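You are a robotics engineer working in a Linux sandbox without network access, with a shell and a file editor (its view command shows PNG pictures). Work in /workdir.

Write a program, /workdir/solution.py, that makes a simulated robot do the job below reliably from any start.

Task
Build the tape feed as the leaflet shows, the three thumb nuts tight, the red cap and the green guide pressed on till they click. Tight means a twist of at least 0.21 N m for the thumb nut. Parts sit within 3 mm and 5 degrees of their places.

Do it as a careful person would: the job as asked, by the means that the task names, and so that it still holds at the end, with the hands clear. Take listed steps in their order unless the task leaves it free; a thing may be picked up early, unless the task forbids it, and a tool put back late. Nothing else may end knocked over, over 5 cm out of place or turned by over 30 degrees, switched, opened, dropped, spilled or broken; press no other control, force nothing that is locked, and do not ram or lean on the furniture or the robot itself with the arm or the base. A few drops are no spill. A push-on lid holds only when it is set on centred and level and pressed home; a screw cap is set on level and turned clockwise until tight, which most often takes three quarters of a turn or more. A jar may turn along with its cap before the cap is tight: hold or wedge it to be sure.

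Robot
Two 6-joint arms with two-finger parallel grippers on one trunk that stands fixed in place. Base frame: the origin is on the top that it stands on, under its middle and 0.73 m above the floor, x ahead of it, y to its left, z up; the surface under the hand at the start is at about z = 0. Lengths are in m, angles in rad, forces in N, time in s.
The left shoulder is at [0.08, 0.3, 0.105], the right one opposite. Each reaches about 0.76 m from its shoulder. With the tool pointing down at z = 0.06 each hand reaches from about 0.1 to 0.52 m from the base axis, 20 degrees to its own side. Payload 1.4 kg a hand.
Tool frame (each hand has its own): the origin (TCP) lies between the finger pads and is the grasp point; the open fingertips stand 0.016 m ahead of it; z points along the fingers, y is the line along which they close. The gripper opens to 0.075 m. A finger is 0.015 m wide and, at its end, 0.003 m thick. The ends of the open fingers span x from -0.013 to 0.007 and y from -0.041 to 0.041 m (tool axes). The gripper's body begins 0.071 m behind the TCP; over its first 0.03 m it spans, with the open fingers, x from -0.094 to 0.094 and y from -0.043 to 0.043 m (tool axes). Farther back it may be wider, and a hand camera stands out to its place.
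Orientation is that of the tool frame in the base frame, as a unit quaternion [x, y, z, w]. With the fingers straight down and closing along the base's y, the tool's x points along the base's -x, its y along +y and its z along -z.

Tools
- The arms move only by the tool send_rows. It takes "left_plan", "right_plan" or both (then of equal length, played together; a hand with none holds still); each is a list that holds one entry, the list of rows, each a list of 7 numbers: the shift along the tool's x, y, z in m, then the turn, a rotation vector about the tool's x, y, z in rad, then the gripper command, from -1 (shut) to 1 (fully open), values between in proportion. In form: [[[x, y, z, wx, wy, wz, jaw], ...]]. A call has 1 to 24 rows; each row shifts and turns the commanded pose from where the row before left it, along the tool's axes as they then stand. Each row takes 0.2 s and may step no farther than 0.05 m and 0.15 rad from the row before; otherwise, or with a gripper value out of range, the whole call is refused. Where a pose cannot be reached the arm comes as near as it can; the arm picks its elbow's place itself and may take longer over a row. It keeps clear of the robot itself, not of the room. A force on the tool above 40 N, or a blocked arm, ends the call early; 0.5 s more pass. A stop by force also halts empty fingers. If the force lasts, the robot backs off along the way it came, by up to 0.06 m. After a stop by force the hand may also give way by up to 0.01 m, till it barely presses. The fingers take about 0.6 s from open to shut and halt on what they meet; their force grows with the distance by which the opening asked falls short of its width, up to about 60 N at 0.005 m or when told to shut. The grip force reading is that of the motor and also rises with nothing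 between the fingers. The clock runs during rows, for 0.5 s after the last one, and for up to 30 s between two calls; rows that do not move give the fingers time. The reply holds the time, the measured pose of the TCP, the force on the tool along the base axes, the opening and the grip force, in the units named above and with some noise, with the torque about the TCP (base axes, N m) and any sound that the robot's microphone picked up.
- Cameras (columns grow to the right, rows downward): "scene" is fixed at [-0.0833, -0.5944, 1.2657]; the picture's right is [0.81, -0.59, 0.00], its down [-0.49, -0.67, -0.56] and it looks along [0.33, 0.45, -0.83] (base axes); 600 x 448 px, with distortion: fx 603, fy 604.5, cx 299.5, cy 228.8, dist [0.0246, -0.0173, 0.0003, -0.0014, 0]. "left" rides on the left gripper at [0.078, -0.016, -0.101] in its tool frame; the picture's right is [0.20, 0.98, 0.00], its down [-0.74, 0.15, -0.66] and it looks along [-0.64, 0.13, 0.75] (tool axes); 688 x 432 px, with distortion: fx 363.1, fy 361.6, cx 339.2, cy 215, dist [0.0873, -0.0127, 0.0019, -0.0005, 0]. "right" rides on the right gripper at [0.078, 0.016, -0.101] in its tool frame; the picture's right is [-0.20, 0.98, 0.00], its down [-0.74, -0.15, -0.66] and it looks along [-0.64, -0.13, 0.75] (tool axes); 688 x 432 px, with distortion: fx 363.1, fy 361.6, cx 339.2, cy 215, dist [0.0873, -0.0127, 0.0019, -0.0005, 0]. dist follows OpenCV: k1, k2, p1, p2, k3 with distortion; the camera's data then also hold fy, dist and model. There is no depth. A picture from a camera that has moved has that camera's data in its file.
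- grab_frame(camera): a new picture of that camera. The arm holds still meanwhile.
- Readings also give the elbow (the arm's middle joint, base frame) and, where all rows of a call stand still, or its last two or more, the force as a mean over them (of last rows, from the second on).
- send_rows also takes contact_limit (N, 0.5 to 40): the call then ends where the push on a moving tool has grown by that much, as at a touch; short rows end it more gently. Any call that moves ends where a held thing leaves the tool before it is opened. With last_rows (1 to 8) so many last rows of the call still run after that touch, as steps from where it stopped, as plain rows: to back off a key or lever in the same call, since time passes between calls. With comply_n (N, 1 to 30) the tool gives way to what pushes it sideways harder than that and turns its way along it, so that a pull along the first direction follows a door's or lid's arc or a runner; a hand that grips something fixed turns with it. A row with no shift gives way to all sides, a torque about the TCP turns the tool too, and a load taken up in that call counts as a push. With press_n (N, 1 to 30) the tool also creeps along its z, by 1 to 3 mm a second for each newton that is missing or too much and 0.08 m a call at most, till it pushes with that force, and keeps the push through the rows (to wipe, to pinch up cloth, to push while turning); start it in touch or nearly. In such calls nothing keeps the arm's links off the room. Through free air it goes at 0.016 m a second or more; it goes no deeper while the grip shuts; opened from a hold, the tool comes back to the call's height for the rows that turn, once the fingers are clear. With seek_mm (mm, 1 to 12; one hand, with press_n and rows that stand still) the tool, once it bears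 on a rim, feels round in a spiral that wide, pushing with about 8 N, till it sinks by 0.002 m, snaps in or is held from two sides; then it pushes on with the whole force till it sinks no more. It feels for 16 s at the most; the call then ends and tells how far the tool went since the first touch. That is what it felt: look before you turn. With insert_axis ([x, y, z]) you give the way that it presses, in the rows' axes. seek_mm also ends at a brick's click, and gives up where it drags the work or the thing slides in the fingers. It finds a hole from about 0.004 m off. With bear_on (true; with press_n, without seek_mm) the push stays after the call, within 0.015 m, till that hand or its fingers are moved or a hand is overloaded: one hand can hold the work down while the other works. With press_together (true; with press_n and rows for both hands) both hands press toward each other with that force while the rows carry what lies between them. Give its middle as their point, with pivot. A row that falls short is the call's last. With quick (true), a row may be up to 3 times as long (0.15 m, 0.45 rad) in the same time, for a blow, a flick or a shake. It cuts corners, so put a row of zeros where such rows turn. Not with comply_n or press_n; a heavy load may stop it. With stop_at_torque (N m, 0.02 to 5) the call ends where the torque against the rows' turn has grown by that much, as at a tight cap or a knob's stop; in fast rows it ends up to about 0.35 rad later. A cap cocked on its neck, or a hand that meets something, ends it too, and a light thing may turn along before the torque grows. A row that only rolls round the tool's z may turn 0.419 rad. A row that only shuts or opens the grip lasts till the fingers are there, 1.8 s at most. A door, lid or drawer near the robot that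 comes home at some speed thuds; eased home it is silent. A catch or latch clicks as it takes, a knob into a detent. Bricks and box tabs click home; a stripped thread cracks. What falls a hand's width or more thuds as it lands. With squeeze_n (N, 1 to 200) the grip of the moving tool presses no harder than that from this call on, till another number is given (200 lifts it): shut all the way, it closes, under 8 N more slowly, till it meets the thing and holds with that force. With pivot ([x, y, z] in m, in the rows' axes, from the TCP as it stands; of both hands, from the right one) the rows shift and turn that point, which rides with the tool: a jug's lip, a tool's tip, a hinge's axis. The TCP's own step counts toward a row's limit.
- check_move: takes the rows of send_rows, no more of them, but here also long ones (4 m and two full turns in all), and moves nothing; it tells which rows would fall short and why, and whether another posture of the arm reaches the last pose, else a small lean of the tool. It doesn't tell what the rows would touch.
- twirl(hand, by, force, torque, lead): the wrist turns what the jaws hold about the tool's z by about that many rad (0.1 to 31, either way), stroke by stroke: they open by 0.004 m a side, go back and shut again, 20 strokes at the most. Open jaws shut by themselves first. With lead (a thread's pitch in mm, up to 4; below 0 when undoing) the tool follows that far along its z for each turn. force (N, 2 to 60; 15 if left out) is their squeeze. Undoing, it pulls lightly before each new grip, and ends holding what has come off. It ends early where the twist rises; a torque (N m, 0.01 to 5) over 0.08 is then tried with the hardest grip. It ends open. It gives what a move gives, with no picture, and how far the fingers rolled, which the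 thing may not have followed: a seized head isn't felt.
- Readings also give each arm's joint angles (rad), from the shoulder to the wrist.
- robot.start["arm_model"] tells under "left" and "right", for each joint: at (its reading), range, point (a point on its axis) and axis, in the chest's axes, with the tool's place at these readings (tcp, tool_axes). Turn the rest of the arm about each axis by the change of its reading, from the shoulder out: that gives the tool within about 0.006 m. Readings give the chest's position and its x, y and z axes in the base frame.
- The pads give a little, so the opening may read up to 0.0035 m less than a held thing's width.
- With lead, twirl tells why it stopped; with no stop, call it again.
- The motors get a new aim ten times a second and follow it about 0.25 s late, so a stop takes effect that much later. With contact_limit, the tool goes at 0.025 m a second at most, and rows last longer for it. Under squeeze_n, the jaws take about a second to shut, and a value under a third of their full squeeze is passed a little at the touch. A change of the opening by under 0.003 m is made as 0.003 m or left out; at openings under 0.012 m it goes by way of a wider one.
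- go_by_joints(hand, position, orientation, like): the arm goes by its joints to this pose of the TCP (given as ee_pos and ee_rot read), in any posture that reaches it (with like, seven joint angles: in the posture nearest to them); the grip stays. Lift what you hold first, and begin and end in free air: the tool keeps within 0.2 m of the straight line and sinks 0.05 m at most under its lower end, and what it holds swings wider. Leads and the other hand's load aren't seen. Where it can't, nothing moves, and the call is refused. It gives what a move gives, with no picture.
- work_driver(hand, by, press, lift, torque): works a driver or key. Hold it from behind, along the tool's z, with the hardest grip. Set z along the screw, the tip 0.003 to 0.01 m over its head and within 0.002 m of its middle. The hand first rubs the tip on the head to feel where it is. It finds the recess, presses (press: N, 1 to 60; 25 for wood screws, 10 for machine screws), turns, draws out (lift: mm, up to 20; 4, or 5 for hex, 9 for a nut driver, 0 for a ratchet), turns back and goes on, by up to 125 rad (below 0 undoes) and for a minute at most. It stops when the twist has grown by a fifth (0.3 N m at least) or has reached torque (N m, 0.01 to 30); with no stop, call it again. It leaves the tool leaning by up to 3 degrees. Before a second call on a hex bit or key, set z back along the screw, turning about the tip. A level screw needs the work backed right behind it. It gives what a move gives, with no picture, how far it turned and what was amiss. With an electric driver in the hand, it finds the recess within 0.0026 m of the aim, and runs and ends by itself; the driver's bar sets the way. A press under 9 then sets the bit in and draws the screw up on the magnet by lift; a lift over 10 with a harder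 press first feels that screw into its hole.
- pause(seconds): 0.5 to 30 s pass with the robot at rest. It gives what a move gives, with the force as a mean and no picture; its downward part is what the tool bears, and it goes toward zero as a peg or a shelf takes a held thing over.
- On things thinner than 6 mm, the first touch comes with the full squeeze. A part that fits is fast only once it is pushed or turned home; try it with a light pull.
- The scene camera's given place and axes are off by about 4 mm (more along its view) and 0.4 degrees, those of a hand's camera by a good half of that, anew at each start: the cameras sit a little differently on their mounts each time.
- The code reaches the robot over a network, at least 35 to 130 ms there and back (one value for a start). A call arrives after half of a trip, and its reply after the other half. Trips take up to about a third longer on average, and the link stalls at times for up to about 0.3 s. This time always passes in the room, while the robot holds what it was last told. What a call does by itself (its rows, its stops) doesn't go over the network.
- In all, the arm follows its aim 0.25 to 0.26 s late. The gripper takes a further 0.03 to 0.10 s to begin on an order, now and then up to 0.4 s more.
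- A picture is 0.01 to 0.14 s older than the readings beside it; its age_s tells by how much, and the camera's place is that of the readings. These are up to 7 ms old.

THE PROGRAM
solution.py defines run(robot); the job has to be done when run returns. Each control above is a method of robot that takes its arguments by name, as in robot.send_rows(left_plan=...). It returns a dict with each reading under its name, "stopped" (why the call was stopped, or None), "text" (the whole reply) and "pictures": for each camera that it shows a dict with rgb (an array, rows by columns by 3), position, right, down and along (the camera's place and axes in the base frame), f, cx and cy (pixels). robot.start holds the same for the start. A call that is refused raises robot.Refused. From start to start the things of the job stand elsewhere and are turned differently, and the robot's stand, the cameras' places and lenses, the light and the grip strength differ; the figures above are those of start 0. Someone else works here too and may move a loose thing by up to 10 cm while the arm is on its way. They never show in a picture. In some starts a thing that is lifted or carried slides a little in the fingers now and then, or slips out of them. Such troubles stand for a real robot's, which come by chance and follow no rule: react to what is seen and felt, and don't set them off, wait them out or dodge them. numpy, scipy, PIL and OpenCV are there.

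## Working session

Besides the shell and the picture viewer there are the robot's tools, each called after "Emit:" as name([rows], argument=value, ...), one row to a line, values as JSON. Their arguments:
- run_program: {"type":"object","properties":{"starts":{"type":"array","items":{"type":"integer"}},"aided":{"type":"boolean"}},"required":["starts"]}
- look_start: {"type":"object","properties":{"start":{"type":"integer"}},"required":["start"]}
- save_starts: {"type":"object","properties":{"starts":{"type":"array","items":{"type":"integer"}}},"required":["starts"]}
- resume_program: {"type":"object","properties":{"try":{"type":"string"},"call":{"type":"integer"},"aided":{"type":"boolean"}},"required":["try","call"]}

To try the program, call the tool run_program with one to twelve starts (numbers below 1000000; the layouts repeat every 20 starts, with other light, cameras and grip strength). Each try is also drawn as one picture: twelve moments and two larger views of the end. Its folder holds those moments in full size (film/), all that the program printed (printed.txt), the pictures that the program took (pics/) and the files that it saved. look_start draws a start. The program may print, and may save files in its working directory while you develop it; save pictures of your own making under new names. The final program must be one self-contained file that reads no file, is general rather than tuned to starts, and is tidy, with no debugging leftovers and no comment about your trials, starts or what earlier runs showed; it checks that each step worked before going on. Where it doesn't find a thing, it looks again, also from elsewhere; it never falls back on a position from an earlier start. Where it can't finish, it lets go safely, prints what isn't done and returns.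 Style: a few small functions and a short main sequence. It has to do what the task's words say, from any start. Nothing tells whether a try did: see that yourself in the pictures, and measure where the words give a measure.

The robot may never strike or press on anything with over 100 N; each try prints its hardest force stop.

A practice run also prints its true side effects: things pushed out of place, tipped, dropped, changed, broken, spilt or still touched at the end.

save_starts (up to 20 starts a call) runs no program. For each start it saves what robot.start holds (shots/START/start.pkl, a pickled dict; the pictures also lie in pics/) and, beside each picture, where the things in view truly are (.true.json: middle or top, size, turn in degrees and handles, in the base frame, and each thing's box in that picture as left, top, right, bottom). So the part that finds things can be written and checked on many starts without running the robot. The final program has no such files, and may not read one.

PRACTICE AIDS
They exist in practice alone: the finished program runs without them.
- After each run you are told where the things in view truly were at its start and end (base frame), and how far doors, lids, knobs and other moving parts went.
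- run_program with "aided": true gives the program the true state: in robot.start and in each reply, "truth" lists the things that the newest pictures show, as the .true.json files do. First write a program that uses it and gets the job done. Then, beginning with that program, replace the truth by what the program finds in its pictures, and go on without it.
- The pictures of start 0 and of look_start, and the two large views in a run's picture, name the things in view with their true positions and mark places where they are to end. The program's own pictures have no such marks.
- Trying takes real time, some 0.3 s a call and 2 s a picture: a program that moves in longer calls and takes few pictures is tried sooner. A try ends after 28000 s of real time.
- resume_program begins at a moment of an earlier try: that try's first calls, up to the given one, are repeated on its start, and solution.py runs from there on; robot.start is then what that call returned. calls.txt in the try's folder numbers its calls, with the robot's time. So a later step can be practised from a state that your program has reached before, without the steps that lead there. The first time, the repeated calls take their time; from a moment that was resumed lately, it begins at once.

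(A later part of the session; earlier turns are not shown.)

Emit:
run_program(starts=[62,64,66,67,68,69,70,71], aided=true)

```text
start 62: the program ran to its end; ended at 1153 s after 523 calls; force stops 0; side effects: none; picture: runs/024_start62/film.png
truly, at the start (base frame, m): brake ring middle [0.451, 0.261, 0.014], turned -147.0 degrees; reel platter middle [0.258, 0.384, 0.019], turned -96.0 degrees; small tape reel middle [0.434, 0.548, 0.019], turned 127.0 degrees; reel cover middle [0.435, 0.37, 0.024], turned 149.0 degrees; brass spacer middle [0.475, 0.098, 0.014], turned 171.0 degrees; guide roller middle [0.301, -0.32, 0.022], turned -114.0 degrees; brass spacer middle [0.512, 0.051, 0.014], turned -16.0 degrees; rubber roller middle [0.323, -0.13, 0.022], turned -15.0 degrees; brass spacer middle [0.502, 0.172, 0.014], turned 61.0 degrees; guide roller middle [0.259, -0.13, 0.022], turned -17.0 degrees; pillar sleeve middle [0.369, -0.166, 0.028], turned 53.0 degrees; roller bridge middle [0.42, -0.22, 0.029], turned -90.0 degrees; thumb nut middle [0.443, -0.013, 0.016], turned -144.0 degrees; thumb nut middle [0.439, -0.11, 0.016], turned 142.0 degrees; thumb nut middle [0.262, 0.541, 0.016], turned 75.0 degrees; oil cap middle [0.371, -0.305, 0.017], turned -9.0 degrees
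truly, at the end (base frame, m): reel platter middle [0.335, 0.204, 0.04], turned -97.0 degrees; small tape reel middle [0.335, 0.204, 0.043], turned 111.0 degrees; reel cover middle [0.335, 0.204, 0.055], turned 149.0 degrees; rubber roller middle [0.324, 0.048, 0.045], turned -46.0 degrees; guide roller middle [0.346, 0.082, 0.045], turned -18.0 degrees; pillar sleeve middle [0.335, -0.023, 0.04], turned -168.0 degrees; roller bridge middle [0.335, 0.047, 0.063], turned -90.0 degrees; thumb nut middle [0.335, 0.117, 0.074], turned -176.0 degrees; thumb nut middle [0.335, -0.023, 0.074], turned 168.0 degrees; thumb nut middle [0.335, 0.203, 0.077], turned -45.0 degrees; oil cap middle [0.324, 0.047, 0.075], turned 157.0 degrees; tape guide middle [0.335, -0.057, 0.041], turned -90.0 degrees
The tape feed is built.

start 64: the program ran to its end; ended at 1463 s after 707 calls; force stops 0; side effects: none; picture: runs/024_start64/film.png
truly, at the start (base frame, m): brake ring middle [0.494, 0.272, 0.014], turned 44.0 degrees; reel platter middle [0.32, 0.415, 0.019], turned -90.0 degrees; small tape reel middle [0.417, 0.605, 0.019], turned 51.0 degrees; reel cover middle [0.491, 0.446, 0.024], turned 60.0 degrees; brass spacer middle [0.509, 0.139, 0.014], turned -20.0 degrees; brass spacer middle [0.433, 0.322, 0.014], turned 136.0 degrees; rubber roller middle [0.233, -0.059, 0.017], turned 137.0 degrees; brass spacer middle [0.434, 0.101, 0.014], turned 28.0 degrees; guide roller middle [0.273, -0.166, 0.022], turned 18.0 degrees; pillar sleeve middle [0.334, -0.086, 0.028], turned -62.0 degrees; pillar sleeve middle [0.495, -0.17, 0.034], turned -90.0 degrees; roller bridge middle [0.42, -0.17, 0.029], turned -90.0 degrees; thumb nut middle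 [0.504, 0.034, 0.016], turned -30.0 degrees; thumb nut middle [0.468, 0.185, 0.016], turned -136.0 degrees; oil cap middle [0.321, -0.223, 0.017], turned 118.0 degrees; tape guide middle [0.406, -0.308, 0.018], turned 18.0 degrees
truly, at the end (base frame, m): reel platter middle [0.334, 0.253, 0.04], turned -105.0 degrees; small tape reel middle [0.334, 0.252, 0.043], turned 3.0 degrees; reel cover middle [0.334, 0.253, 0.055], turned -15.0 degrees; rubber roller middle [0.323, 0.097, 0.045], turned -118.0 degrees; guide roller middle [0.346, 0.132, 0.045], turned 4.0 degrees; pillar sleeve middle [0.334, 0.027, 0.04], turned 12.0 degrees; roller bridge middle [0.334, 0.098, 0.063], turned -90.0 degrees; thumb nut middle [0.335, 0.027, 0.074], turned -176.0 degrees; thumb nut middle [0.335, 0.167, 0.074], turned 21.0 degrees; thumb nut middle [0.334, 0.253, 0.077], turned 95.0 degrees; oil cap middle [0.324, 0.097, 0.075], turned 103.0 degrees; tape guide middle [0.335, -0.007, 0.041], turned -90.0 degrees
Trying anew: the thumb nut is not home.
Trying anew: the thumb nut is not home.
The tape feed is built.

start 66: the program ran to its end; ended at 1474 s after 664 calls; force stops 0; side effects: none; picture: runs/024_start66/film.png
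truly, at the start (base frame, m): brake ring middle [0.465, 0.309, 0.014], turned 170.0 degrees; reel platter middle [0.32, 0.415, 0.019], turned -90.0 degrees; small tape reel middle [0.443, 0.561, 0.019], turned 30.0 degrees; reel cover middle [0.465, 0.415, 0.024], turned -90.0 degrees; brass spacer middle [0.492, 0.182, 0.014], turned 65.0 degrees; guide roller middle [0.416, -0.298, 0.022], turned -84.0 degrees; brass spacer middle [0.443, 0.154, 0.014], turned 180.0 degrees; rubber roller middle [0.335, -0.095, 0.022], turned -90.0 degrees; brass spacer middle [0.467, 0.069, 0.014], turned -90.0 degrees; guide roller middle [0.277, -0.085, 0.022], turned -125.0 degrees; pillar sleeve middle [0.485, -0.179, 0.034], turned 59.0 degrees; pillar sleeve middle [0.374, -0.156, 0.028], turned 57.0 degrees; roller bridge middle [0.42, -0.17, 0.029], turned -90.0 degrees; thumb nut middle [0.483, 0.135, 0.016], turned -1.0 degrees; thumb nut middle [0.385, -0.067, 0.016], turned 150.0 degrees; oil cap middle [0.343, -0.274, 0.017], turned 124.0 degrees
truly, at the end (base frame, m): reel platter middle [0.335, 0.253, 0.04], turned -105.0 degrees; small tape reel middle [0.335, 0.253, 0.043], turned -32.0 degrees; reel cover middle [0.335, 0.253, 0.055], turned -140.0 degrees; brass spacer middle [0.323, 0.098, 0.026], turned 65.0 degrees; guide roller middle [0.346, 0.063, 0.045], turned 33.0 degrees; rubber roller middle [0.324, 0.098, 0.045], turned -119.0 degrees; brass spacer middle [0.345, 0.062, 0.026], turned -165.0 degrees; guide roller middle [0.346, 0.132, 0.045], turned -141.0 degrees; pillar sleeve middle [0.335, 0.027, 0.04], turned 104.0 degrees; pillar sleeve middle [0.335, 0.168, 0.04], turned 88.0 degrees; roller bridge middle [0.334, 0.097, 0.063],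 turned -90.0 degrees; thumb nut middle [0.335, 0.254, 0.077], turned -42.0 degrees; thumb nut middle [0.335, 0.028, 0.074], turned 141.0 degrees; thumb nut middle [0.335, 0.168, 0.074], turned 55.0 degrees; oil cap middle [0.324, 0.098, 0.075], turned 108.0 degrees; tape guide middle [0.335, -0.006, 0.041], turned -90.0 degrees
Trying anew: the thumb nut is not home.
The tape feed is built.

start 67: the program ran to its end; ended at 752 s after 361 calls; force stops 0; side effects: none; picture: runs/024_start67/film.png
truly, at the start (base frame, m): brake ring middle [0.504, 0.275, 0.014], turned 178.0 degrees; reel platter middle [0.334, 0.401, 0.019], turned 89.0 degrees; small tape reel middle [0.32, 0.625, 0.017], turned -10.0 degrees; reel cover middle [0.465, 0.415, 0.024], turned -90.0 degrees; brass spacer middle [0.498, 0.054, 0.014], turned -131.0 degrees; guide roller middle [0.304, -0.227, 0.022], turned -11.0 degrees; brass spacer middle [0.434, 0.207, 0.014], turned 0.0 degrees; rubber roller middle [0.262, -0.162, 0.022], turned -180.0 degrees; brass spacer middle [0.446, 0.173, 0.014], turned -162.0 degrees; guide roller middle [0.256, -0.097, 0.022], turned 52.0 degrees; pillar sleeve middle [0.235, 0.054, 0.019], turned 157.0 degrees; pillar sleeve middle [0.322, -0.179, 0.028], turned 36.0 degrees; roller bridge middle [0.42, -0.17, 0.029], turned -90.0 degrees; thumb nut middle [0.441, -0.011, 0.016], turned 79.0 degrees; thumb nut middle [0.508, 0.131, 0.016], turned 176.0 degrees; thumb nut middle [0.336, 0.526, 0.016], turned 117.0 degrees
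truly, at the end (base frame, m): reel platter middle [0.336, 0.253, 0.041], turned 59.0 degrees; small tape reel middle [0.335, 0.253, 0.044], turned -27.0 degrees; reel cover middle [0.332, 0.245, 0.079], turned -156.0 degrees; brass spacer middle [0.324, 0.097, 0.026], turned -13.0 degrees; guide roller middle [0.304, -0.227, 0.022], turned -11.0 degrees; brass spacer middle [0.346, 0.132, 0.026], turned -104.0 degrees; rubber roller middle [0.262, -0.162, 0.022], turned -180.0 degrees; brass spacer middle [0.346, 0.061, 0.026], turned 147.0 degrees; guide roller middle [0.256, -0.097, 0.022], turned 51.0 degrees; pillar sleeve middle [0.235, 0.054, 0.019], turned 157.0 degrees; pillar sleeve middle [0.322, -0.179, 0.028], turned 36.0 degrees; roller bridge middle [0.42, -0.17, 0.029], turned -90.0 degrees; thumb nut middle [0.441, -0.011, 0.016], turned 79.0 degrees; thumb nut middle [0.508, 0.131, 0.016], turned 175.0 degrees; thumb nut middle [0.336, 0.526, 0.016], turned 117.0 degrees; oil cap middle [0.205, -0.315, 0.008], turned 99.0 degrees
Trying anew: the spacer does not lie as expected.
Trying anew: the cover is not home.
Trying anew: there is no way to the cover.
Trying anew: there is no way to the cover.
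Trying anew: the hand did not get there.
Trying anew: the hand did not get there.
Trying anew: there is no way to the cover.
Trying anew: there is no way to the cover.
Trying anew: there is no way to the cover.
Trying anew: there is no way to the cover.
Trying anew: there is no way to the cover.
Trying anew: there is no way to the cover.
Trying anew: there is no way to the cover.
Trying anew: there is no way to the cover.
Trying anew: there is no way to the cover.
Trying anew: there is no way to the cover.
Not built in: cover, rubber roller, guide roller, guide roller, sleeve, sleeve, bridge, thumb nut, thumb nut, thumb nut, green guide, red cap.

start 68: the program ran to its end; ended at 1659 s after 747 calls; force stops 0; side effects: none; picture: runs/024_start68/film.png
truly, at the start (base frame, m): brake ring middle [0.43, 0.237, 0.014], turned 50.0 degrees; reel platter middle [0.27, 0.365, 0.019], turned -90.0 degrees; small tape reel middle [0.251, 0.567, 0.018], turned 90.0 degrees; reel cover middle [0.417, 0.377, 0.024], turned 83.0 degrees; brass spacer middle [0.456, 0.124, 0.014], turned -13.0 degrees; guide roller middle [0.228, -0.298, 0.022], turned 123.0 degrees; brass spacer middle [0.395, -0.069, 0.014], turned -165.0 degrees; rubber roller middle [0.24, -0.18, 0.022], turned -10.0 degrees; brass spacer middle [0.46, 0.169, 0.014], turned 135.0 degrees; guide roller middle [0.311, -0.161, 0.022], turned 93.0 degrees; pillar sleeve middle [0.452, -0.137, 0.034], turned 23.0 degrees; pillar sleeve middle [0.186, 0.003, 0.019], turned 141.0 degrees; roller bridge middle [0.37, -0.22, 0.029], turned -90.0 degrees; thumb nut middle [0.39, 0.034, 0.016], turned 12.0 degrees; thumb nut middle [0.315, -0.118, 0.016], turned -176.0 degrees;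 thumb nut middle [0.208, 0.482, 0.016], turned -169.0 degrees
truly, at the end (base frame, m): reel platter middle [0.285, 0.203, 0.04], turned -133.0 degrees; small tape reel middle [0.284, 0.204, 0.043], turned 30.0 degrees; reel cover middle [0.284, 0.203, 0.055], turned 55.0 degrees; rubber roller middle [0.274, 0.048, 0.045], turned 19.0 degrees; guide roller middle [0.296, 0.013, 0.045], turned 123.0 degrees; roller bridge middle [0.284, 0.047, 0.063], turned -90.0 degrees; thumb nut middle [0.285, 0.203, 0.077], turned 173.0 degrees; thumb nut middle [0.285, -0.023, 0.074], turned 10.0 degrees; thumb nut middle [0.285, 0.117, 0.074], turned 76.0 degrees; oil cap middle [0.274, 0.047, 0.075], turned 93.0 degrees; tape guide middle [0.285, -0.057, 0.041], turned -90.0 degrees
Trying anew: the spacer is not in the fingers.
Trying anew: the spacer does not lie as expected.
Trying anew: the spacer does not lie as expected.
Trying anew: the reel is not home.
Trying anew: stopped in row 4 (right hand): the held thing left the tool; the commanded pose is now the measured one.
Trying anew: the bridge is not in the fingers.
Trying anew: the bridge does not lie as expected.
Trying anew: the bridge is not home.
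Trying anew: the green guide is not home.
The tape feed is built.

start 69: the program ran to its end; ended at 1596 s after 740 calls; force stops 0; side effects: none; picture: runs/024_start69/film.png
truly, at the start (base frame, m): brake ring middle [0.415, 0.225, 0.014], turned -90.0 degrees; small tape reel middle [0.401, 0.501, 0.019], turned -98.0 degrees; reel cover middle [0.415, 0.365, 0.024], turned -90.0 degrees; brass spacer middle [0.433, 0.069, 0.014], turned 26.0 degrees; guide roller middle [0.171, -0.332, 0.014], turned 81.0 degrees; brass spacer middle [0.384, 0.075, 0.014], turned -127.0 degrees; rubber roller middle [0.285, -0.145, 0.022], turned -90.0 degrees; brass spacer middle [0.425, 0.02, 0.014], turned -146.0 degrees; guide roller middle [0.285, -0.215, 0.022], turned -90.0 degrees; pillar sleeve middle [0.456, -0.13, 0.034], turned -174.0 degrees; pillar sleeve middle [0.235, -0.143, 0.028], turned -114.0 degrees; roller bridge middle [0.37, -0.22, 0.029], turned -90.0 degrees; thumb nut middle [0.43, -0.026, 0.016], turned -177.0 degrees; thumb nut middle [0.399, -0.113, 0.016], turned 99.0 degrees; thumb nut middle [0.189, 0.538, 0.009], turned 146.0 degrees; oil cap middle [0.508, -0.207, 0.009], turned -60.0 degrees
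truly, at the end (base frame, m): reel platter middle [0.285, 0.203, 0.04], turned -121.0 degrees; small tape reel middle [0.285, 0.202, 0.043], turned -101.0 degrees; reel cover middle [0.285, 0.202, 0.055], turned -168.0 degrees; brass spacer middle [0.274, 0.047, 0.026], turned -35.0 degrees; guide roller middle [0.296, 0.012, 0.045], turned -161.0 degrees; rubber roller middle [0.274, 0.047, 0.045], turned -118.0 degrees; pillar sleeve middle [0.284, -0.023, 0.04], turned -158.0 degrees; pillar sleeve middle [0.285, 0.117, 0.04], turned -96.0 degrees; roller bridge middle [0.284, 0.048, 0.063], turned -90.0 degrees; thumb nut middle [0.285, -0.023, 0.074], turned -121.0 degrees; thumb nut middle [0.285, 0.117, 0.074], turned 143.0 degrees; thumb nut middle [0.285, 0.203, 0.077], turned -148.0 degrees; oil cap middle [0.508, -0.207, 0.009], turned -60.0 degrees; tape guide middle [0.392, -0.371, 0.018], turned -158.0 degrees; tape feed base middle [0.285, 0.095, 0.044], turned -90.0 degrees; tape feed board middle [0.338, 0.095, 0.014], turned -90.0 degrees
Trying anew: the guide roller has slid in the fingers.
Trying anew: the thumb nut is not home.
Trying anew: the thumb nut is not home.
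WALL LIMIT

start 70: the program ran to its end; ended at 1590 s after 793 calls; force stops 0; side effects: none; picture: runs/024_start70/film.png
truly, at the start (base frame, m): brake ring middle [0.493, 0.321, 0.014], turned -158.0 degrees; reel platter middle [0.301, 0.424, 0.019], turned 11.0 degrees; small tape reel middle [0.448, 0.625, 0.017], turned -105.0 degrees; reel cover middle [0.502, 0.442, 0.024], turned 57.0 degrees; brass spacer middle [0.441, 0.103, 0.014], turned -47.0 degrees; guide roller middle [0.331, -0.339, 0.018], turned 88.0 degrees; brass spacer middle [0.505, 0.174, 0.014], turned 5.0 degrees; rubber roller middle [0.239, -0.148, 0.018], turned -111.0 degrees; brass spacer middle [0.494, 0.109, 0.014], turned -89.0 degrees; guide roller middle [0.335, -0.165, 0.022], turned -90.0 degrees; pillar sleeve middle [0.325, -0.127, 0.028], turned 101.0 degrees; pillar sleeve middle [0.288, -0.141, 0.028], turned -81.0 degrees; roller bridge middle [0.42, -0.17, 0.029], turned -90.0 degrees; thumb nut middle [0.441, 0.021, 0.016], turned 85.0 degrees; thumb nut middle [0.497, -0.038, 0.016], turned -38.0 degrees; thumb nut middle [0.28, 0.622, 0.012], turned 88.0 degrees
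truly, at the end (base frame, m): reel platter middle [0.334, 0.253, 0.04], turned -17.0 degrees; small tape reel middle [0.334, 0.254, 0.043], turned 74.0 degrees; reel cover middle [0.335, 0.253, 0.055], turned 30.0 degrees; rubber roller middle [0.324, 0.097, 0.045], turned -66.0 degrees; brass spacer middle [0.323, 0.097, 0.026], turned -91.0 degrees; guide roller middle [0.346, 0.062, 0.045], turned -105.0 degrees; pillar sleeve middle [0.335, 0.027, 0.04], turned -82.0 degrees; roller bridge middle [0.335, 0.096, 0.063], turned -90.0 degrees; thumb nut middle [0.335, 0.253, 0.077], turned 56.0 degrees; thumb nut middle [0.335, 0.167, 0.075], turned -112.0 degrees; thumb nut middle [0.335, 0.027, 0.074], turned -39.0 degrees; oil cap middle [0.264, -0.246, 0.017], turned -180.0 degrees; tape feed base middle [0.335, 0.145, 0.044], turned -90.0 degrees; tape feed board middle [0.388, 0.145, 0.014], turned -90.0 degrees; tape feed leaflet middle [0.633, 0.145, 0.133], turned -90.0 degrees
Trying anew: the platter does not lie as expected.
Trying anew: the platter does not lie as expected.
Trying anew: the thumb nut is not home.
Trying anew: stopped in row 6 (right hand): the held thing left the tool; the commanded pose is now the measured one.
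Trying anew: the thumb nut is not in the fingers.
Trying anew: the thumb nut is not home.
WALL LIMIT

start 71: the program ran to its end; ended at 1324 s after 593 calls; force stops 0; side effects: none; picture: runs/024_start71/film.png
truly, at the start (base frame, m): brake ring middle [0.432, 0.258, 0.014], turned -89.0 degrees; reel platter middle [0.248, 0.405, 0.018], turned 77.0 degrees; small tape reel middle [0.409, 0.598, 0.019], turned -139.0 degrees; reel cover middle [0.465, 0.415, 0.024], turned -90.0 degrees; brass spacer middle [0.434, 0.098, 0.014], turned 73.0 degrees; guide roller middle [0.405, -0.309, 0.022], turned 5.0 degrees; brass spacer middle [0.504, 0.201, 0.014], turned 68.0 degrees; brass spacer middle [0.401, -0.057, 0.014], turned 141.0 degrees; pillar sleeve middle [0.485, -0.091, 0.034], turned -136.0 degrees; pillar sleeve middle [0.28, -0.186, 0.028], turned 50.0 degrees; roller bridge middle [0.42, -0.17, 0.029], turned -90.0 degrees; thumb nut middle [0.445, 0.031, 0.016], turned -172.0 degrees; thumb nut middle [0.497, 0.006, 0.016], turned -13.0 degrees; thumb nut middle [0.293, 0.565, 0.016], turned -130.0 degrees; oil cap middle [0.284, -0.278, 0.017], turned -83.0 degrees; tape guide middle [0.361, -0.236, 0.018], turned -128.0 degrees
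truly, at the end (base frame, m): reel platter middle [0.335, 0.253, 0.04], turned 30.0 degrees; small tape reel middle [0.334, 0.252, 0.043], turned -154.0 degrees; reel cover middle [0.335, 0.253, 0.055], turned -92.0 degrees; brass spacer middle [0.324, 0.097, 0.026], turned -122.0 degrees; rubber roller middle [0.323, 0.098, 0.045], turned -35.0 degrees; brass spacer middle [0.346, 0.132, 0.026], turned 171.0 degrees; guide roller middle [0.346, 0.132, 0.045], turned -168.0 degrees; pillar sleeve middle [0.335, 0.168, 0.04], turned -59.0 degrees; pillar sleeve middle [0.334, 0.027, 0.04], turned 171.0 degrees; roller bridge middle [0.335, 0.097, 0.063], turned -90.0 degrees; thumb nut middle [0.335, 0.167, 0.074], turned 13.0 degrees; thumb nut middle [0.335, 0.027, 0.074], turned 125.0 degrees; thumb nut middle [0.335, 0.253, 0.077], turned -145.0 degrees; oil cap middle [0.324, 0.097, 0.075], turned -96.0 degrees; tape guide middle [0.335, -0.007, 0.041], turned -90.0 degrees
Trying anew: the spacer does not lie as expected.
The tape feed is built.
```

```bash
cd /workdir; for s in 64 66 69 70; do echo == $s; grep -v -e align -e settle runs/024_start$s/log.txt | awk '/^#.*nut cost/{p=1} /^#.*(guide|cap) cost/{p=0} p' | grep -e "^#" -e twist_home -e tight -e stopped -e Trying -e "seat" -e "thread F" | sed -e "s/; the commanded.*//" -e "s/send_rows {'stopped': 'stopped in//" -e 's/0\.\([0-9]\)/.\1/g' -e 's/, / /g'| cut -c1-150; done; tail -qn1 runs/024_*/log.txt
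```

```text
== 64
#323 t624 wall956 thumb nut cost .2 left at [-70. 457.] yaw 150 lean 0 lift .0 op 45 sl .48 | at [  0. 108.] yaw 90 lean 0 lift .0 op 36 sl .32  
   #344  row 5 (left hand): the torque grew by the amount asked
  #353 twist_home False [.05 .05 .06 .0 .06 .04]
   #357  row 12 (left hand): the torque grew by the amount asked
  #366 twist_home False [.05 .09 .08 .05 .04 .04]
   #372  row 8 (left hand): the torque grew by the amount asked
  #381 twist_home False [.03 .08 .07 .03 .01 .02]
   #385  row 5 (left hand): the torque grew by the amount asked
  #394 twist_home False [.04 .04 .01 .0 .05 .05]
   #396  row 13 (left hand): the torque grew by the amount asked
  #405 twist_home False [.08 .06 .06 .06 -.01 .05]
   #411  row 8 (left hand): the torque grew by the amount asked
  #412 tight False -.03
  #415 seat [ .2 -.3  .6] lean .3 sup .73 est-true [ .2 -.3  .6] tilt 0/0
Trying anew: the thumb nut is not home.
#416 t836 wall1403 thumb nut cost .5 left at [133.  41.] yaw -106 lean 0 lift .0 op 45 sl .34 | at [ 0. 22.] yaw -90 lean 0 lift .0 op 36 sl .30  
   #439  row 5 (left hand): the torque grew by the amount asked
  #448 twist_home False [.06 .05 .04 .07 .05 .03]
   #450  row 5 (left hand): the torque grew by the amount asked
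  #459 twist_home False [.01 .01 .0 .03 .02 .06]
   #463  row 6 (left hand): the torque grew by the amount asked
  #472 twist_home False [.04 .04 .04 .07 .07 .07]
   #476  row 5 (left hand): the torque grew by the amount asked
  #485 twist_home False [.05 .05 .06 .04 .08 .03]
   #489  row 5 (left hand): the torque grew by the amount asked
  #498 twist_home False [.03 .04 .05 .05 .05 .07]
   #502  row 5 (left hand): the torque grew by the amount asked
  #511 twist_home False [.03 .06 .04 .05 .01 .01]
  #511 tight False .01
  #514 seat [.3 .1 1.5] lean .9 sup .85 est-true [ .3  .1 -.5] tilt 1/0
Trying anew: the thumb nut is not home.
#515 t1039 wall1810 thumb nut cost 4.3 left at [ 170. -110.] yaw -61 lean 23 lift .0 op 45 sl .41 | at [-170.  -40.] yaw -15 lean 23 lift .0 op 36 sl 
#531 t1073 wall1846 thumb nut cost .6 left at [-170.  -40.] yaw -90 lean 0 lift .0 op 45 sl .60 | at [   0. -118.] yaw -150 lean 0 lift .0 op 36 sl .2
   #573  row 10 (left hand): the torque grew by the amount asked
  #580 twist_home True [.24 .35 .38 .42]
  #580 tight True .42
  #583 seat [ .3 -.3 -.8] lean 1.0 sup .83 est-true [ .3 -.3 -.8] tilt 1/0
#584 t1217 wall2112 thumb nut cost .7 left at [  0. 108.] yaw -75 lean 7 lift .0 op 45 sl .36 | at [  0. 108.] yaw -75 lean 8 lift .0 op 45 sl .36  MO
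  #603 twist_home True [.16 .25 .3 .28 .31 .27 .35 .33 .37 .38 .39]
  #603 tight True .39
  #606 seat [ .5 -.1 -0. ] lean .8 sup .68 est-true [ 1.5 -.1 -0. ] tilt 1/0
#607 t1253 wall2190 thumb nut cost .7 left at [ 0. 22.] yaw -75 lean 8 lift .0 op 45 sl .39 | at [ 0. 22.] yaw -75 lean 8 lift .0 op 45 sl .39  MOUNTE
  #622 twist_home False [.04 .05 .03 .03 .05 .06]
   #628  row 12 (left hand): the torque grew by the amount asked
  #636 twist_home True [.18 .25 .29 .33 .4]
  #636 tight True .4
  #639 seat [ .4 -0.  -.2] lean 1.0 sup .86 est-true [ 1.4 -0.  -.2] tilt 1/0
== 66
#303 t593 wall820 thumb nut cost .4 left at [148. -11.] yaw 89 lean 0 lift .0 op 45 sl .18 | at [  0. 108.] yaw 90 lean 0 lift .0 op 36 sl .30  
   #341  row 10 (left hand): the torque grew by the amount asked
  #360 twist_home True [.15 .19 .17 .16 .21 .21 .25 .27 .3 .23 .25 .29 .29 .31 .36 .41]
  #360 tight True .41
  #363 seat [-.3 -.1  .3] lean .6 sup .72 est-true [-.3 -.1  .3] tilt 1/0
#364 t757 wall1154 thumb nut cost 1.1 left at [-92. 410.] yaw 1 lean 51 lift .0 op 45 sl .67 | at [ 0. 22.] yaw 60 lean 0 lift .0 op 36 sl .30  
   #384  row 17 (left hand): the torque grew by the amount asked
  #393 twist_home False [.02 .05 .07 .03 .06 .03]
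   #399  row 5 (left hand): the torque grew by the amount asked
  #408 twist_home False [.07 .02 .06 .08 -.02 -.05]
   #412  row 5 (left hand): the torque grew by the amount asked
  #421 twist_home False [.06 .06 .07 .06 .03 .05]
   #427  row 5 (left hand): the torque grew by the amount asked
  #436 twist_home False [.06 .06 .06 .03 .03 .04]
   #442  row 5 (left hand): the torque grew by the amount asked
  #451 twist_home False [.0 .06 .03 .06 .0 .03]
  #451 tight False .03
  #454 seat [-.1  .2  .2] lean 1.2 sup .88 est-true [-.1  .2  .2] tilt 1/0
Trying anew: the thumb nut is not home.
#455 t974 wall1573 thumb nut cost .7 right at [  51. -212.] yaw -60 lean 0 lift .0 op 45 sl .41 | at [   0. -118.] yaw -60 lean 0 lift .0 op 36 sl .16
  #560 twist_home True [.17 .22 .24 .33 .25 .31 .31 .41]
  #560 tight True .41
  #563 seat [.3 .1 .4] lean 1.5 sup .90 est-true [.3 .1 .4] tilt 1/0
#564 t1266 wall2137 thumb nut cost .5 left at [-0. 22.] yaw -60 lean 9 lift .0 op 45 sl .41 | at [ 0. 22.] yaw -60 lean 8 lift .0 op 45 sl .39  MOUNTE
  #582 twist_home False [.05 .04 .07 .05 .03 .05]
  #588 twist_home True [.3 .48]
  #588 tight True .48
  #591 seat [-0.   .2  .1] lean 1.4 sup .83 est-true [-0.   .2  .1] tilt 1/0
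== 69
#340 t724 wall1083 thumb nut cost .4 left at [-96. 443.] yaw 180 lean 13 lift .0 op 45 sl .22 | at [  0. 108.] yaw 60 lean 0 lift .0 op 36 sl .30  
   #366  row 17 (left hand): the torque grew by the amount asked
  #375 twist_home False [.02 .07 .0 .04 .0 .03]
   #381  row 14 (left hand): the torque grew by the amount asked
  #390 twist_home False [.05 .05 .05 .06 .05 .05]
   #392  row 6 (left hand): the torque grew by the amount asked
  #401 twist_home False [.0 .02 .06 .01 .05 .02]
   #407  row 12 (left hand): the torque grew by the amount asked
  #416 twist_home False [.03 .05 .07 .05 .02 .06]
   #418  row 12 (left hand): the torque grew by the amount asked
  #450 twist_home False [.05 .11 .04 .06 .05 .08 .01 .05 .05 -.01 .07 .05 .07 .07 .02 .07 .07 .08 .06 .05 .07 .09 .08 .08 .09 .08 .15 .1 .1]
   #452  row 16 (left hand): the held thing left the tool
  #456 seat [ 0.   .4 -.3] lean .7 sup .66 est-true [ 0.   .4 -.3] tilt 1/0
Trying anew: the thumb nut is not home.
#457 t985 wall1626 thumb nut cost 3.5 right at [ 114. -207.] yaw -74 lean 1 lift 1.1 op 45 sl .35 | at [-130. -220.] yaw -45 lean 0 lift .0 op 36 sl .
#475 t1031 wall1666 thumb nut cost .4 left at [-130. -220.] yaw 30 lean 0 lift .0 op 45 sl .28 | at [ 0. 22.] yaw 60 lean 0 lift .0 op 36 sl .31  
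   #508  row 17 (left hand): the torque grew by the amount asked
  #517 twist_home False [.06 .04 .06 .03 .07 .02]
   #519  row 13 (left hand): the torque grew by the amount asked
  #528 twist_home False [.05 .04 .05 .02 .07 .04]
   #532  row 5 (left hand): the torque grew by the amount asked
  #541 twist_home False [.01 .03 .05 .08 .07 .08]
   #543  row 7 (left hand): the torque grew by the amount asked
  #552 twist_home False [.04 -.01 .07 .02 .02 .0]
   #554  row 12 (left hand): the torque grew by the amount asked
  #579 twist_home True [.08 .1 .08 .09 .05 .04 .05 .08 .08 .08 .08 .11 .12 .13 .21 .22 .24 .3 .37 .37 .35 .48]
  #579 tight True .48
  #582 seat [.2 .3 .5] lean 1.9 sup .88 est-true [.2 .3 .5] tilt 2/0
#583 t1268 wall2162 thumb nut cost 1.0 right at [ 146. -120.] yaw -78 lean 0 lift .0 op 45 sl .14 | at [   0. -118.] yaw -60 lean 0 lift .0 op 36 sl .
   #614  row 5 (right hand): the torque grew by the amount asked
  #623 twist_home False [.08 .08 .05 .02 .07 -.05]
   #625  row 6 (right hand): the torque grew by the amount asked
  #634 twist_home False [.07 .04 .06 .04 .02 .03]
   #636  row 6 (right hand): the torque grew by the amount asked
  #645 twist_home False [.02 .06 .07 .03 .05 .02]
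   #647  row 7 (right hand): the torque grew by the amount asked
  #656 twist_home False [.02 .05 .03 .03 .02 .09]
   #660  row 14 (right hand): the torque grew by the amount asked
  #669 twist_home False [.08 .09 .05 .05 .06 .05]
   #671  row 7 (right hand): the torque grew by the amount asked
  #680 twist_home False [.04 .01 .06 .03 .05 .03]
   #682  row 7 (right hand): the torque grew by the amount asked
  #683 tight False .05
  #686 seat [.4 0.  1.7] lean 1.3 sup .87 est-true [ .4  0.  -.3] tilt 1/0
Trying anew: the thumb nut is not home.
#687 t1491 wall2612 thumb nut cost .4 left at [  0. 108.] yaw 90 lean 8 lift .0 op 45 sl .33 | at [  0. 108.] yaw 90 lean 7 lift .0 op 45 sl .32  MOUN
  #700 twist_home True [.23 .4]
  #700 tight True .4
  #703 seat [.3 0.  .9] lean .0 sup .70 est-true [.3 0.  .9] tilt 0/0
#704 t1525 wall2658 thumb nut cost .4 left at [   0. -118.] yaw 60 lean 9 lift .0 op 45 sl .21 | at [   0. -118.] yaw 60 lean 7 lift .0 op 45 sl .20  
  #718 twist_home False [.0 -.03 .06 .07 .06 .04]
   #724  row 13 (left hand): the torque grew by the amount asked
  #736 twist_home True [.22 .33 .38 .38 .34 .31 .28 .31 .47]
  #736 tight True .47
  #739 seat [.2 .1 .5] lean 1.4 sup .88 est-true [.2 .1 .5] tilt 1/0
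== 70
#319 t629 wall882 thumb nut cost .8 left at [ 106. -123.] yaw 75 lean 0 lift .0 op 45 sl .20 | at [  0. 108.] yaw 90 lean 0 lift .0 op 36 sl .30  
   #343  row 16 (left hand): the torque grew by the amount asked
  #352 twist_home False [.04 .05 .08 .07 .06 .08]
   #354  row 7 (left hand): the torque grew by the amount asked
  #363 twist_home False [.05 .04 .03 .04 .05 .04]
   #367  row 5 (left hand): the torque grew by the amount asked
  #376 twist_home False [.05 .05 .01 .04 -.01 .03]
   #378  row 6 (left hand): the torque grew by the amount asked
  #410 twist_home False [.02 .08 .1 .05 .02 .04 .04 .01 .03 .01 .02 .05 -.02 .07 .03 .04 .0 .02 .06 .03 .03 .05 .04 .04 -.01 .05 .01 .04 .06]
   #412  row 5 (left hand): the torque grew by the amount asked
  #421 twist_home False [.03 .06 .04 .03 .05 .01]
   #423  row 8 (left hand): the torque grew by the amount asked
  #432 twist_home False [.0 .07 .02 .03 .04 .07]
   #434  row 13 (left hand): the torque grew by the amount asked
  #443 twist_home False [.01 .04 .05 .03 .05 .04]
   #447  row 4 (left hand): the torque grew by the amount asked
  #448 tight False -.02
  #451 seat [ .2 -.1  2.1] lean 1.0 sup .70 est-true [ .2 -.1  .1] tilt 1/0
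Trying anew: the thumb nut is not home.
#452 t878 wall1448 thumb nut cost 3.9 right at [ 163. -184.] yaw 16 lean 15 lift .0 op 45 sl .42 | at [-170. -240.] yaw 120 lean 15 lift .0 op 36 sl .
   #466  row 6 (right hand): the held thing left the tool
Trying anew: stopped in row 6 (right hand): the held thing left the tool
Trying anew: the thumb nut is not in the fingers.
#484 t944 wall1522 thumb nut cost .9 left at [  0. 108.] yaw -120 lean 8 lift .0 op 45 sl .32 | at [  0. 108.] yaw -120 lean 7 lift .0 op 45 sl .32  M
  #521 twist_home False [.03 .08 .1 .05 .07 .03 .05 .06 .03 .03 .04 .04 .08 .07 .06 .07 .09 .08 .08 .08 .07 .06 .05 .06 .07 .09 .06 .03 .08]
   #523  row 4 (left hand): the torque grew by the amount asked
  #532 twist_home False [.07 .01 .01 .0 .04 .02]
   #534  row 7 (left hand): the torque grew by the amount asked
  #543 twist_home False [.07 .06 .06 .01 .06 .04]
   #545  row 12 (left hand): the torque grew by the amount asked
  #554 twist_home False [.05 .03 .05 .05 -.04 .09]
   #556  row 5 (left hand): the torque grew by the amount asked
  #565 twist_home False [.02 .06 .03 .04 -.01 .01]
   #569  row 6 (left hand): the torque grew by the amount asked
  #578 twist_home False [.07 .09 .01 -.01 .06 .04]
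   #580  row 8 (left hand): the torque grew by the amount asked
  #602 twist_home True [.17 .17 .15 .19 .21 .23 .25 .23 .22 .28 .25 .28 .29 .34 .3 .33 .36 .33 .39]
  #602 tight True .39
  #605 seat [ .2 -.3  .1] lean .7 sup .73 est-true [ .2 -.3  .1] tilt 1/0
#606 t1132 wall2082 thumb nut cost 4.1 right at [ 159. -185.] yaw -75 lean 15 lift .0 op 45 sl .31 | at [-170. -240.] yaw -45 lean 15 lift .0 op 36 sl
#624 t1174 wall2122 thumb nut cost .9 left at [-170. -240.] yaw -150 lean 0 lift .0 op 45 sl .37 | at [ 0. 22.] yaw -135 lean 0 lift .0 op 36 sl .23  
   #653  row 5 (left hand): the torque grew by the amount asked
  #662 twist_home False [.04 .07 .05 .06 .08 .04]
   #664  row 8 (left hand): the torque grew by the amount asked
  #673 twist_home False [.04 .07 .04 .07 .07 .05]
   #679  row 5 (left hand): the torque grew by the amount asked
  #688 twist_home False [.03 .05 .06 .02 .08 .06]
   #690  row 12 (left hand): the torque grew by the amount asked
  #699 twist_home False [.07 .04 .04 .04 .03 -.01]
   #701  row 7 (left hand): the torque grew by the amount asked
  #710 twist_home False [.05 .07 .05 .07 .06 .03]
   #712  row 4 (left hand): the torque grew by the amount asked
  #721 twist_home False [.08 .07 .05 .07 .07 .08]
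  #721 tight False .08
  #724 seat [ .1 -.1  .9] lean .6 sup .85 est-true [ .1 -.1 -.1] tilt 1/0
Trying anew: the thumb nut is not home.
#725 t1399 wall2608 thumb nut cost 5.7 left at [-56. 477.] yaw 91 lean 4 lift 2.0 op 45 sl .28 | at [-130. -200.] yaw -45 lean 45 lift .0 op 36 sl .70
#742 t1437 wall2652 thumb nut cost .7 left at [-130. -200.] yaw -90 lean 0 lift .0 op 45 sl .36 | at [   0. -118.] yaw -150 lean 0 lift .0 op 36 sl .2
   #783  row 5 (left hand): the torque grew by the amount asked
  #789 twist_home True [.27 .3 .39]
  #789 tight True .39
  #792 seat [0.  .1 .4] lean 1.4 sup .87 est-true [0.  .1 .4] tilt 1/0
#793 t1590 wall2983 thumb nut cost 1.1 left at [ 0. 22.] yaw -135 lean 7 lift .0 op 45 sl .30 | at [ 0. 22.] yaw -135 lean 7 lift .0 op 45 sl .31  MOU
cpu 126 wall 1815
cpu 134 wall 2524
cpu 136 wall 2433
cpu 170 wall 1038
cpu 205 wall 2538
cpu 165 wall 2833
cpu 147 wall 2983
cpu 159 wall 2059
```

```bash
cd /workdir; grep -v -e settle runs/024_start67/log.txt | awk '/^#.*reel cost/{p=1} p' | cut -c1-170 | head -64
```

```text
#140 t276 wall433 reel cost 0.6 left at [-17. 485.] yaw 89 lean 6 lift 0.0 op 40 sl 0.42 | at [  0. 108.] yaw 75 lean 15 lift 0.0 op 31 sl 0.44  
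  #143 align [ 0.1  0.2 -0.  -0.3  0.1  0.2] sup 0.91 len 44
  #146 align [ 0.1 -0.1  0.1  0.2  0.2 -0.1] sup 0.27 len 44
  close: moved [ 2.6 -4.1  0.4] score 0.72 lift 0.0 op 40 est-true [ 0.2 -0.4 -0.5] tilt 8/9
  #149 gripped: w 24.4 hold-nominal [ 0.   1.  -0.4]
  #153 align [-0.2 -0.5 -0.1 -0.1 -1.7 -0.5] sup 0.82 len 521
     in hand [-1.   0.9 -0. ] [-0.1 -0.4 -0.5] sup 0.69 est-true [-0.5  0.4  0.2] tilt 0/1
  #157 lower to 39.3 [-0.4 -0.7  0.1] F [-1.4, 0.1, -1.1] w 24.4
  #158 align [ 0.  -0.1 -0.2 -0.2 -1.  -0.3] sup 0.73 len 555
     in hand [-0.9  1.  -0.1] [-0.  -0.3 -0.4] sup 0.71 est-true [-0.3  0.2 -0.2] tilt 0/1
  #159 lower to 0.0 [-0.1 -0.2  0.2] F [0.1, 0.4, -0.6] w 24.4
  #160 align [-0.1 -0.3 -0.4  0.4  0.5 -0.1] sup 0.66 len 844
  #160 seat [ 1.6 -1.1 -0.2] lean 0.4 sup 0.74 est-true [-0.4 -0.1 -0.7] tilt 0/1
  #164 align [-0.   0.2  0.1 -0.   0.1  0.1] sup 0.63 len 832
  #164 seat [0.4 0.2 0.4] lean 0.3 sup 0.72 est-true [-0.6  0.2 -0.1] tilt 0/1
  #167 align [-0.2  0.1 -0.1  0.1 -0.6 -0.1] sup 0.68 len 763
  #167 seat [ 0.4 -0.1 -0.1] lean 0.2 sup 0.76 est-true [ 0.4  0.9 -0.6] tilt 0/0
#168 t327 wall504 cover cost 0.4 left at [130. 270.] yaw 118 lean 7 lift 0.0 op 42 sl 0.32 | at [  0. 108.] yaw 105 lean 7 lift 0.0 op 33 sl 0.25  
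  #171 align [-0.5  0.1  0.4 -0.1  0.8 -0.7] sup 0.74 len 591
  close: moved [-0.2  0.1 -0.5] score 1.03 lift 0.0 op 42 est-true [-0.2  0.5 -1.1] tilt 0/0
  #174 gripped: w 24.4 hold-nominal [ 0.2 -0.4 -1.6]
  #178 align [ 0.1 -0.1  0.1 -0.1  0.1  0.6] sup 0.82 len 681
     in hand [ 0.6  0.  -0.1] [-0.1 -0.5 -0. ] sup 0.93 est-true [-0.4 -0.6 -0.1] tilt 1/0
  #182 lower to 32.3 [-1.   0.2  0.4] F [0.1, -0.1, -0.7] w 24.4
  #183 align [-0.6 -0.4 -0.   0.4 -1.1 -0.6] sup 0.87 len 754
     in hand [ 0.6  0.  -0.1] [-0.1 -0.5  0. ] sup 0.92 est-true [-0.3 -0.1  0.3] tilt 0/0
  #184 lower to 0.0 [ 0.4 -0.5 26.2] F [-3.6, 4.1, 15.1] w 24.4
  #189 align [ 0.9  0.3  0.1 -1.3  2.3  0. ] sup 0.75 len 901
  #189 seat NONE
  #190 PEER [  0.  108.   55.5] 10
  #193 align [-0.2 -0.   0.  -0.  -1.1  0.6] sup 0.52 len 1662
  #193 seat NONE
  #193 PEER [  0.  108.   55.5] 30
  #196 align [-0.1 -0.2 -0.3  0.3 -0.7 -0.2] sup 0.63 len 1702
  #196 seat NONE
Trying anew: the cover is not home.
  #196 PEER [  0. 108.   0.] 0
  #199 align [-0.2 -0.1  0.2 -0.2 -0.5 -0.4] sup 0.52 len 2006
  #199 PEER [100. 150.   0.] 0
  #202 align [-0.1  0.5 -0.  -0.4  0.8 -0.1] sup 0.44 len 1774
  #202 PEER [-130.  150.    0.] 0
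  #205 align [-0.1 -0.4 -0.1  0.9 -0.6  0.2] sup 0.62 len 1383
  #205 PEER [100.  -0.   0.] 0
  #208 align [ 0.5  0.2  0.1  0.1  0.6 -0.2] sup 0.60 len 2525
  #208 PEER [-130.   -0.    0.] 0
  #211 align [ 0.1 -0.6 -0.2  0.5 -0.5  1.8] sup 0.70 len 2318
  #211 PEER [100. 300.   0.] 0
  #214 align [-0.1  0.3  0.3 -0.2 -0.4 -1.1] sup 1.00 len 208
  #214 PEER [-130.  300.    0.] 0
  #217 align [-0.2  0.3 -0.3 -0.1 -1.7 -0.8] sup 0.76 len 216
  #217 PEER [ 100. -150.    0.] 0
  #221 align [ 0.   0.3 -0.   0.9 -1.  -0.5] sup 0.90 len 858
  #221 PEER [-130. -150.    0.] 0
  #224 align [-0.   0.9 -1.  -2.  -1.4  0.3] sup 0.73 len 1140
  #224 PEER [100. 450.   0.] 0
  #228 align [ 0.1  0.2  0.2 -0.7  0.3  0.5] sup 1.00 len 144
  #228 PEER [-130.  450.    0.] 0
  #231 align [ 0.1 -0.1  0.   0.2  0.1  0.2] sup 0.96 len 112
  #231 PEER [ 100. -300.    0.] 0
  #236 align [-1.4 -0.9 -0.1  4.5 -1.8 -2.5] sup 0.89 len 188
  #236 PEER [-130. -300.    0.] 0
  #239 align [ 1.7 -0.5  1.8  5.4  4.2 -7. ] sup 0.60 len 789
  #239 PEER [ 100. -450.    0.] 0
  #242 align [-2.5 -0.8 -3.  -6.1 -2.   0.6] sup 0.77 len 156
```

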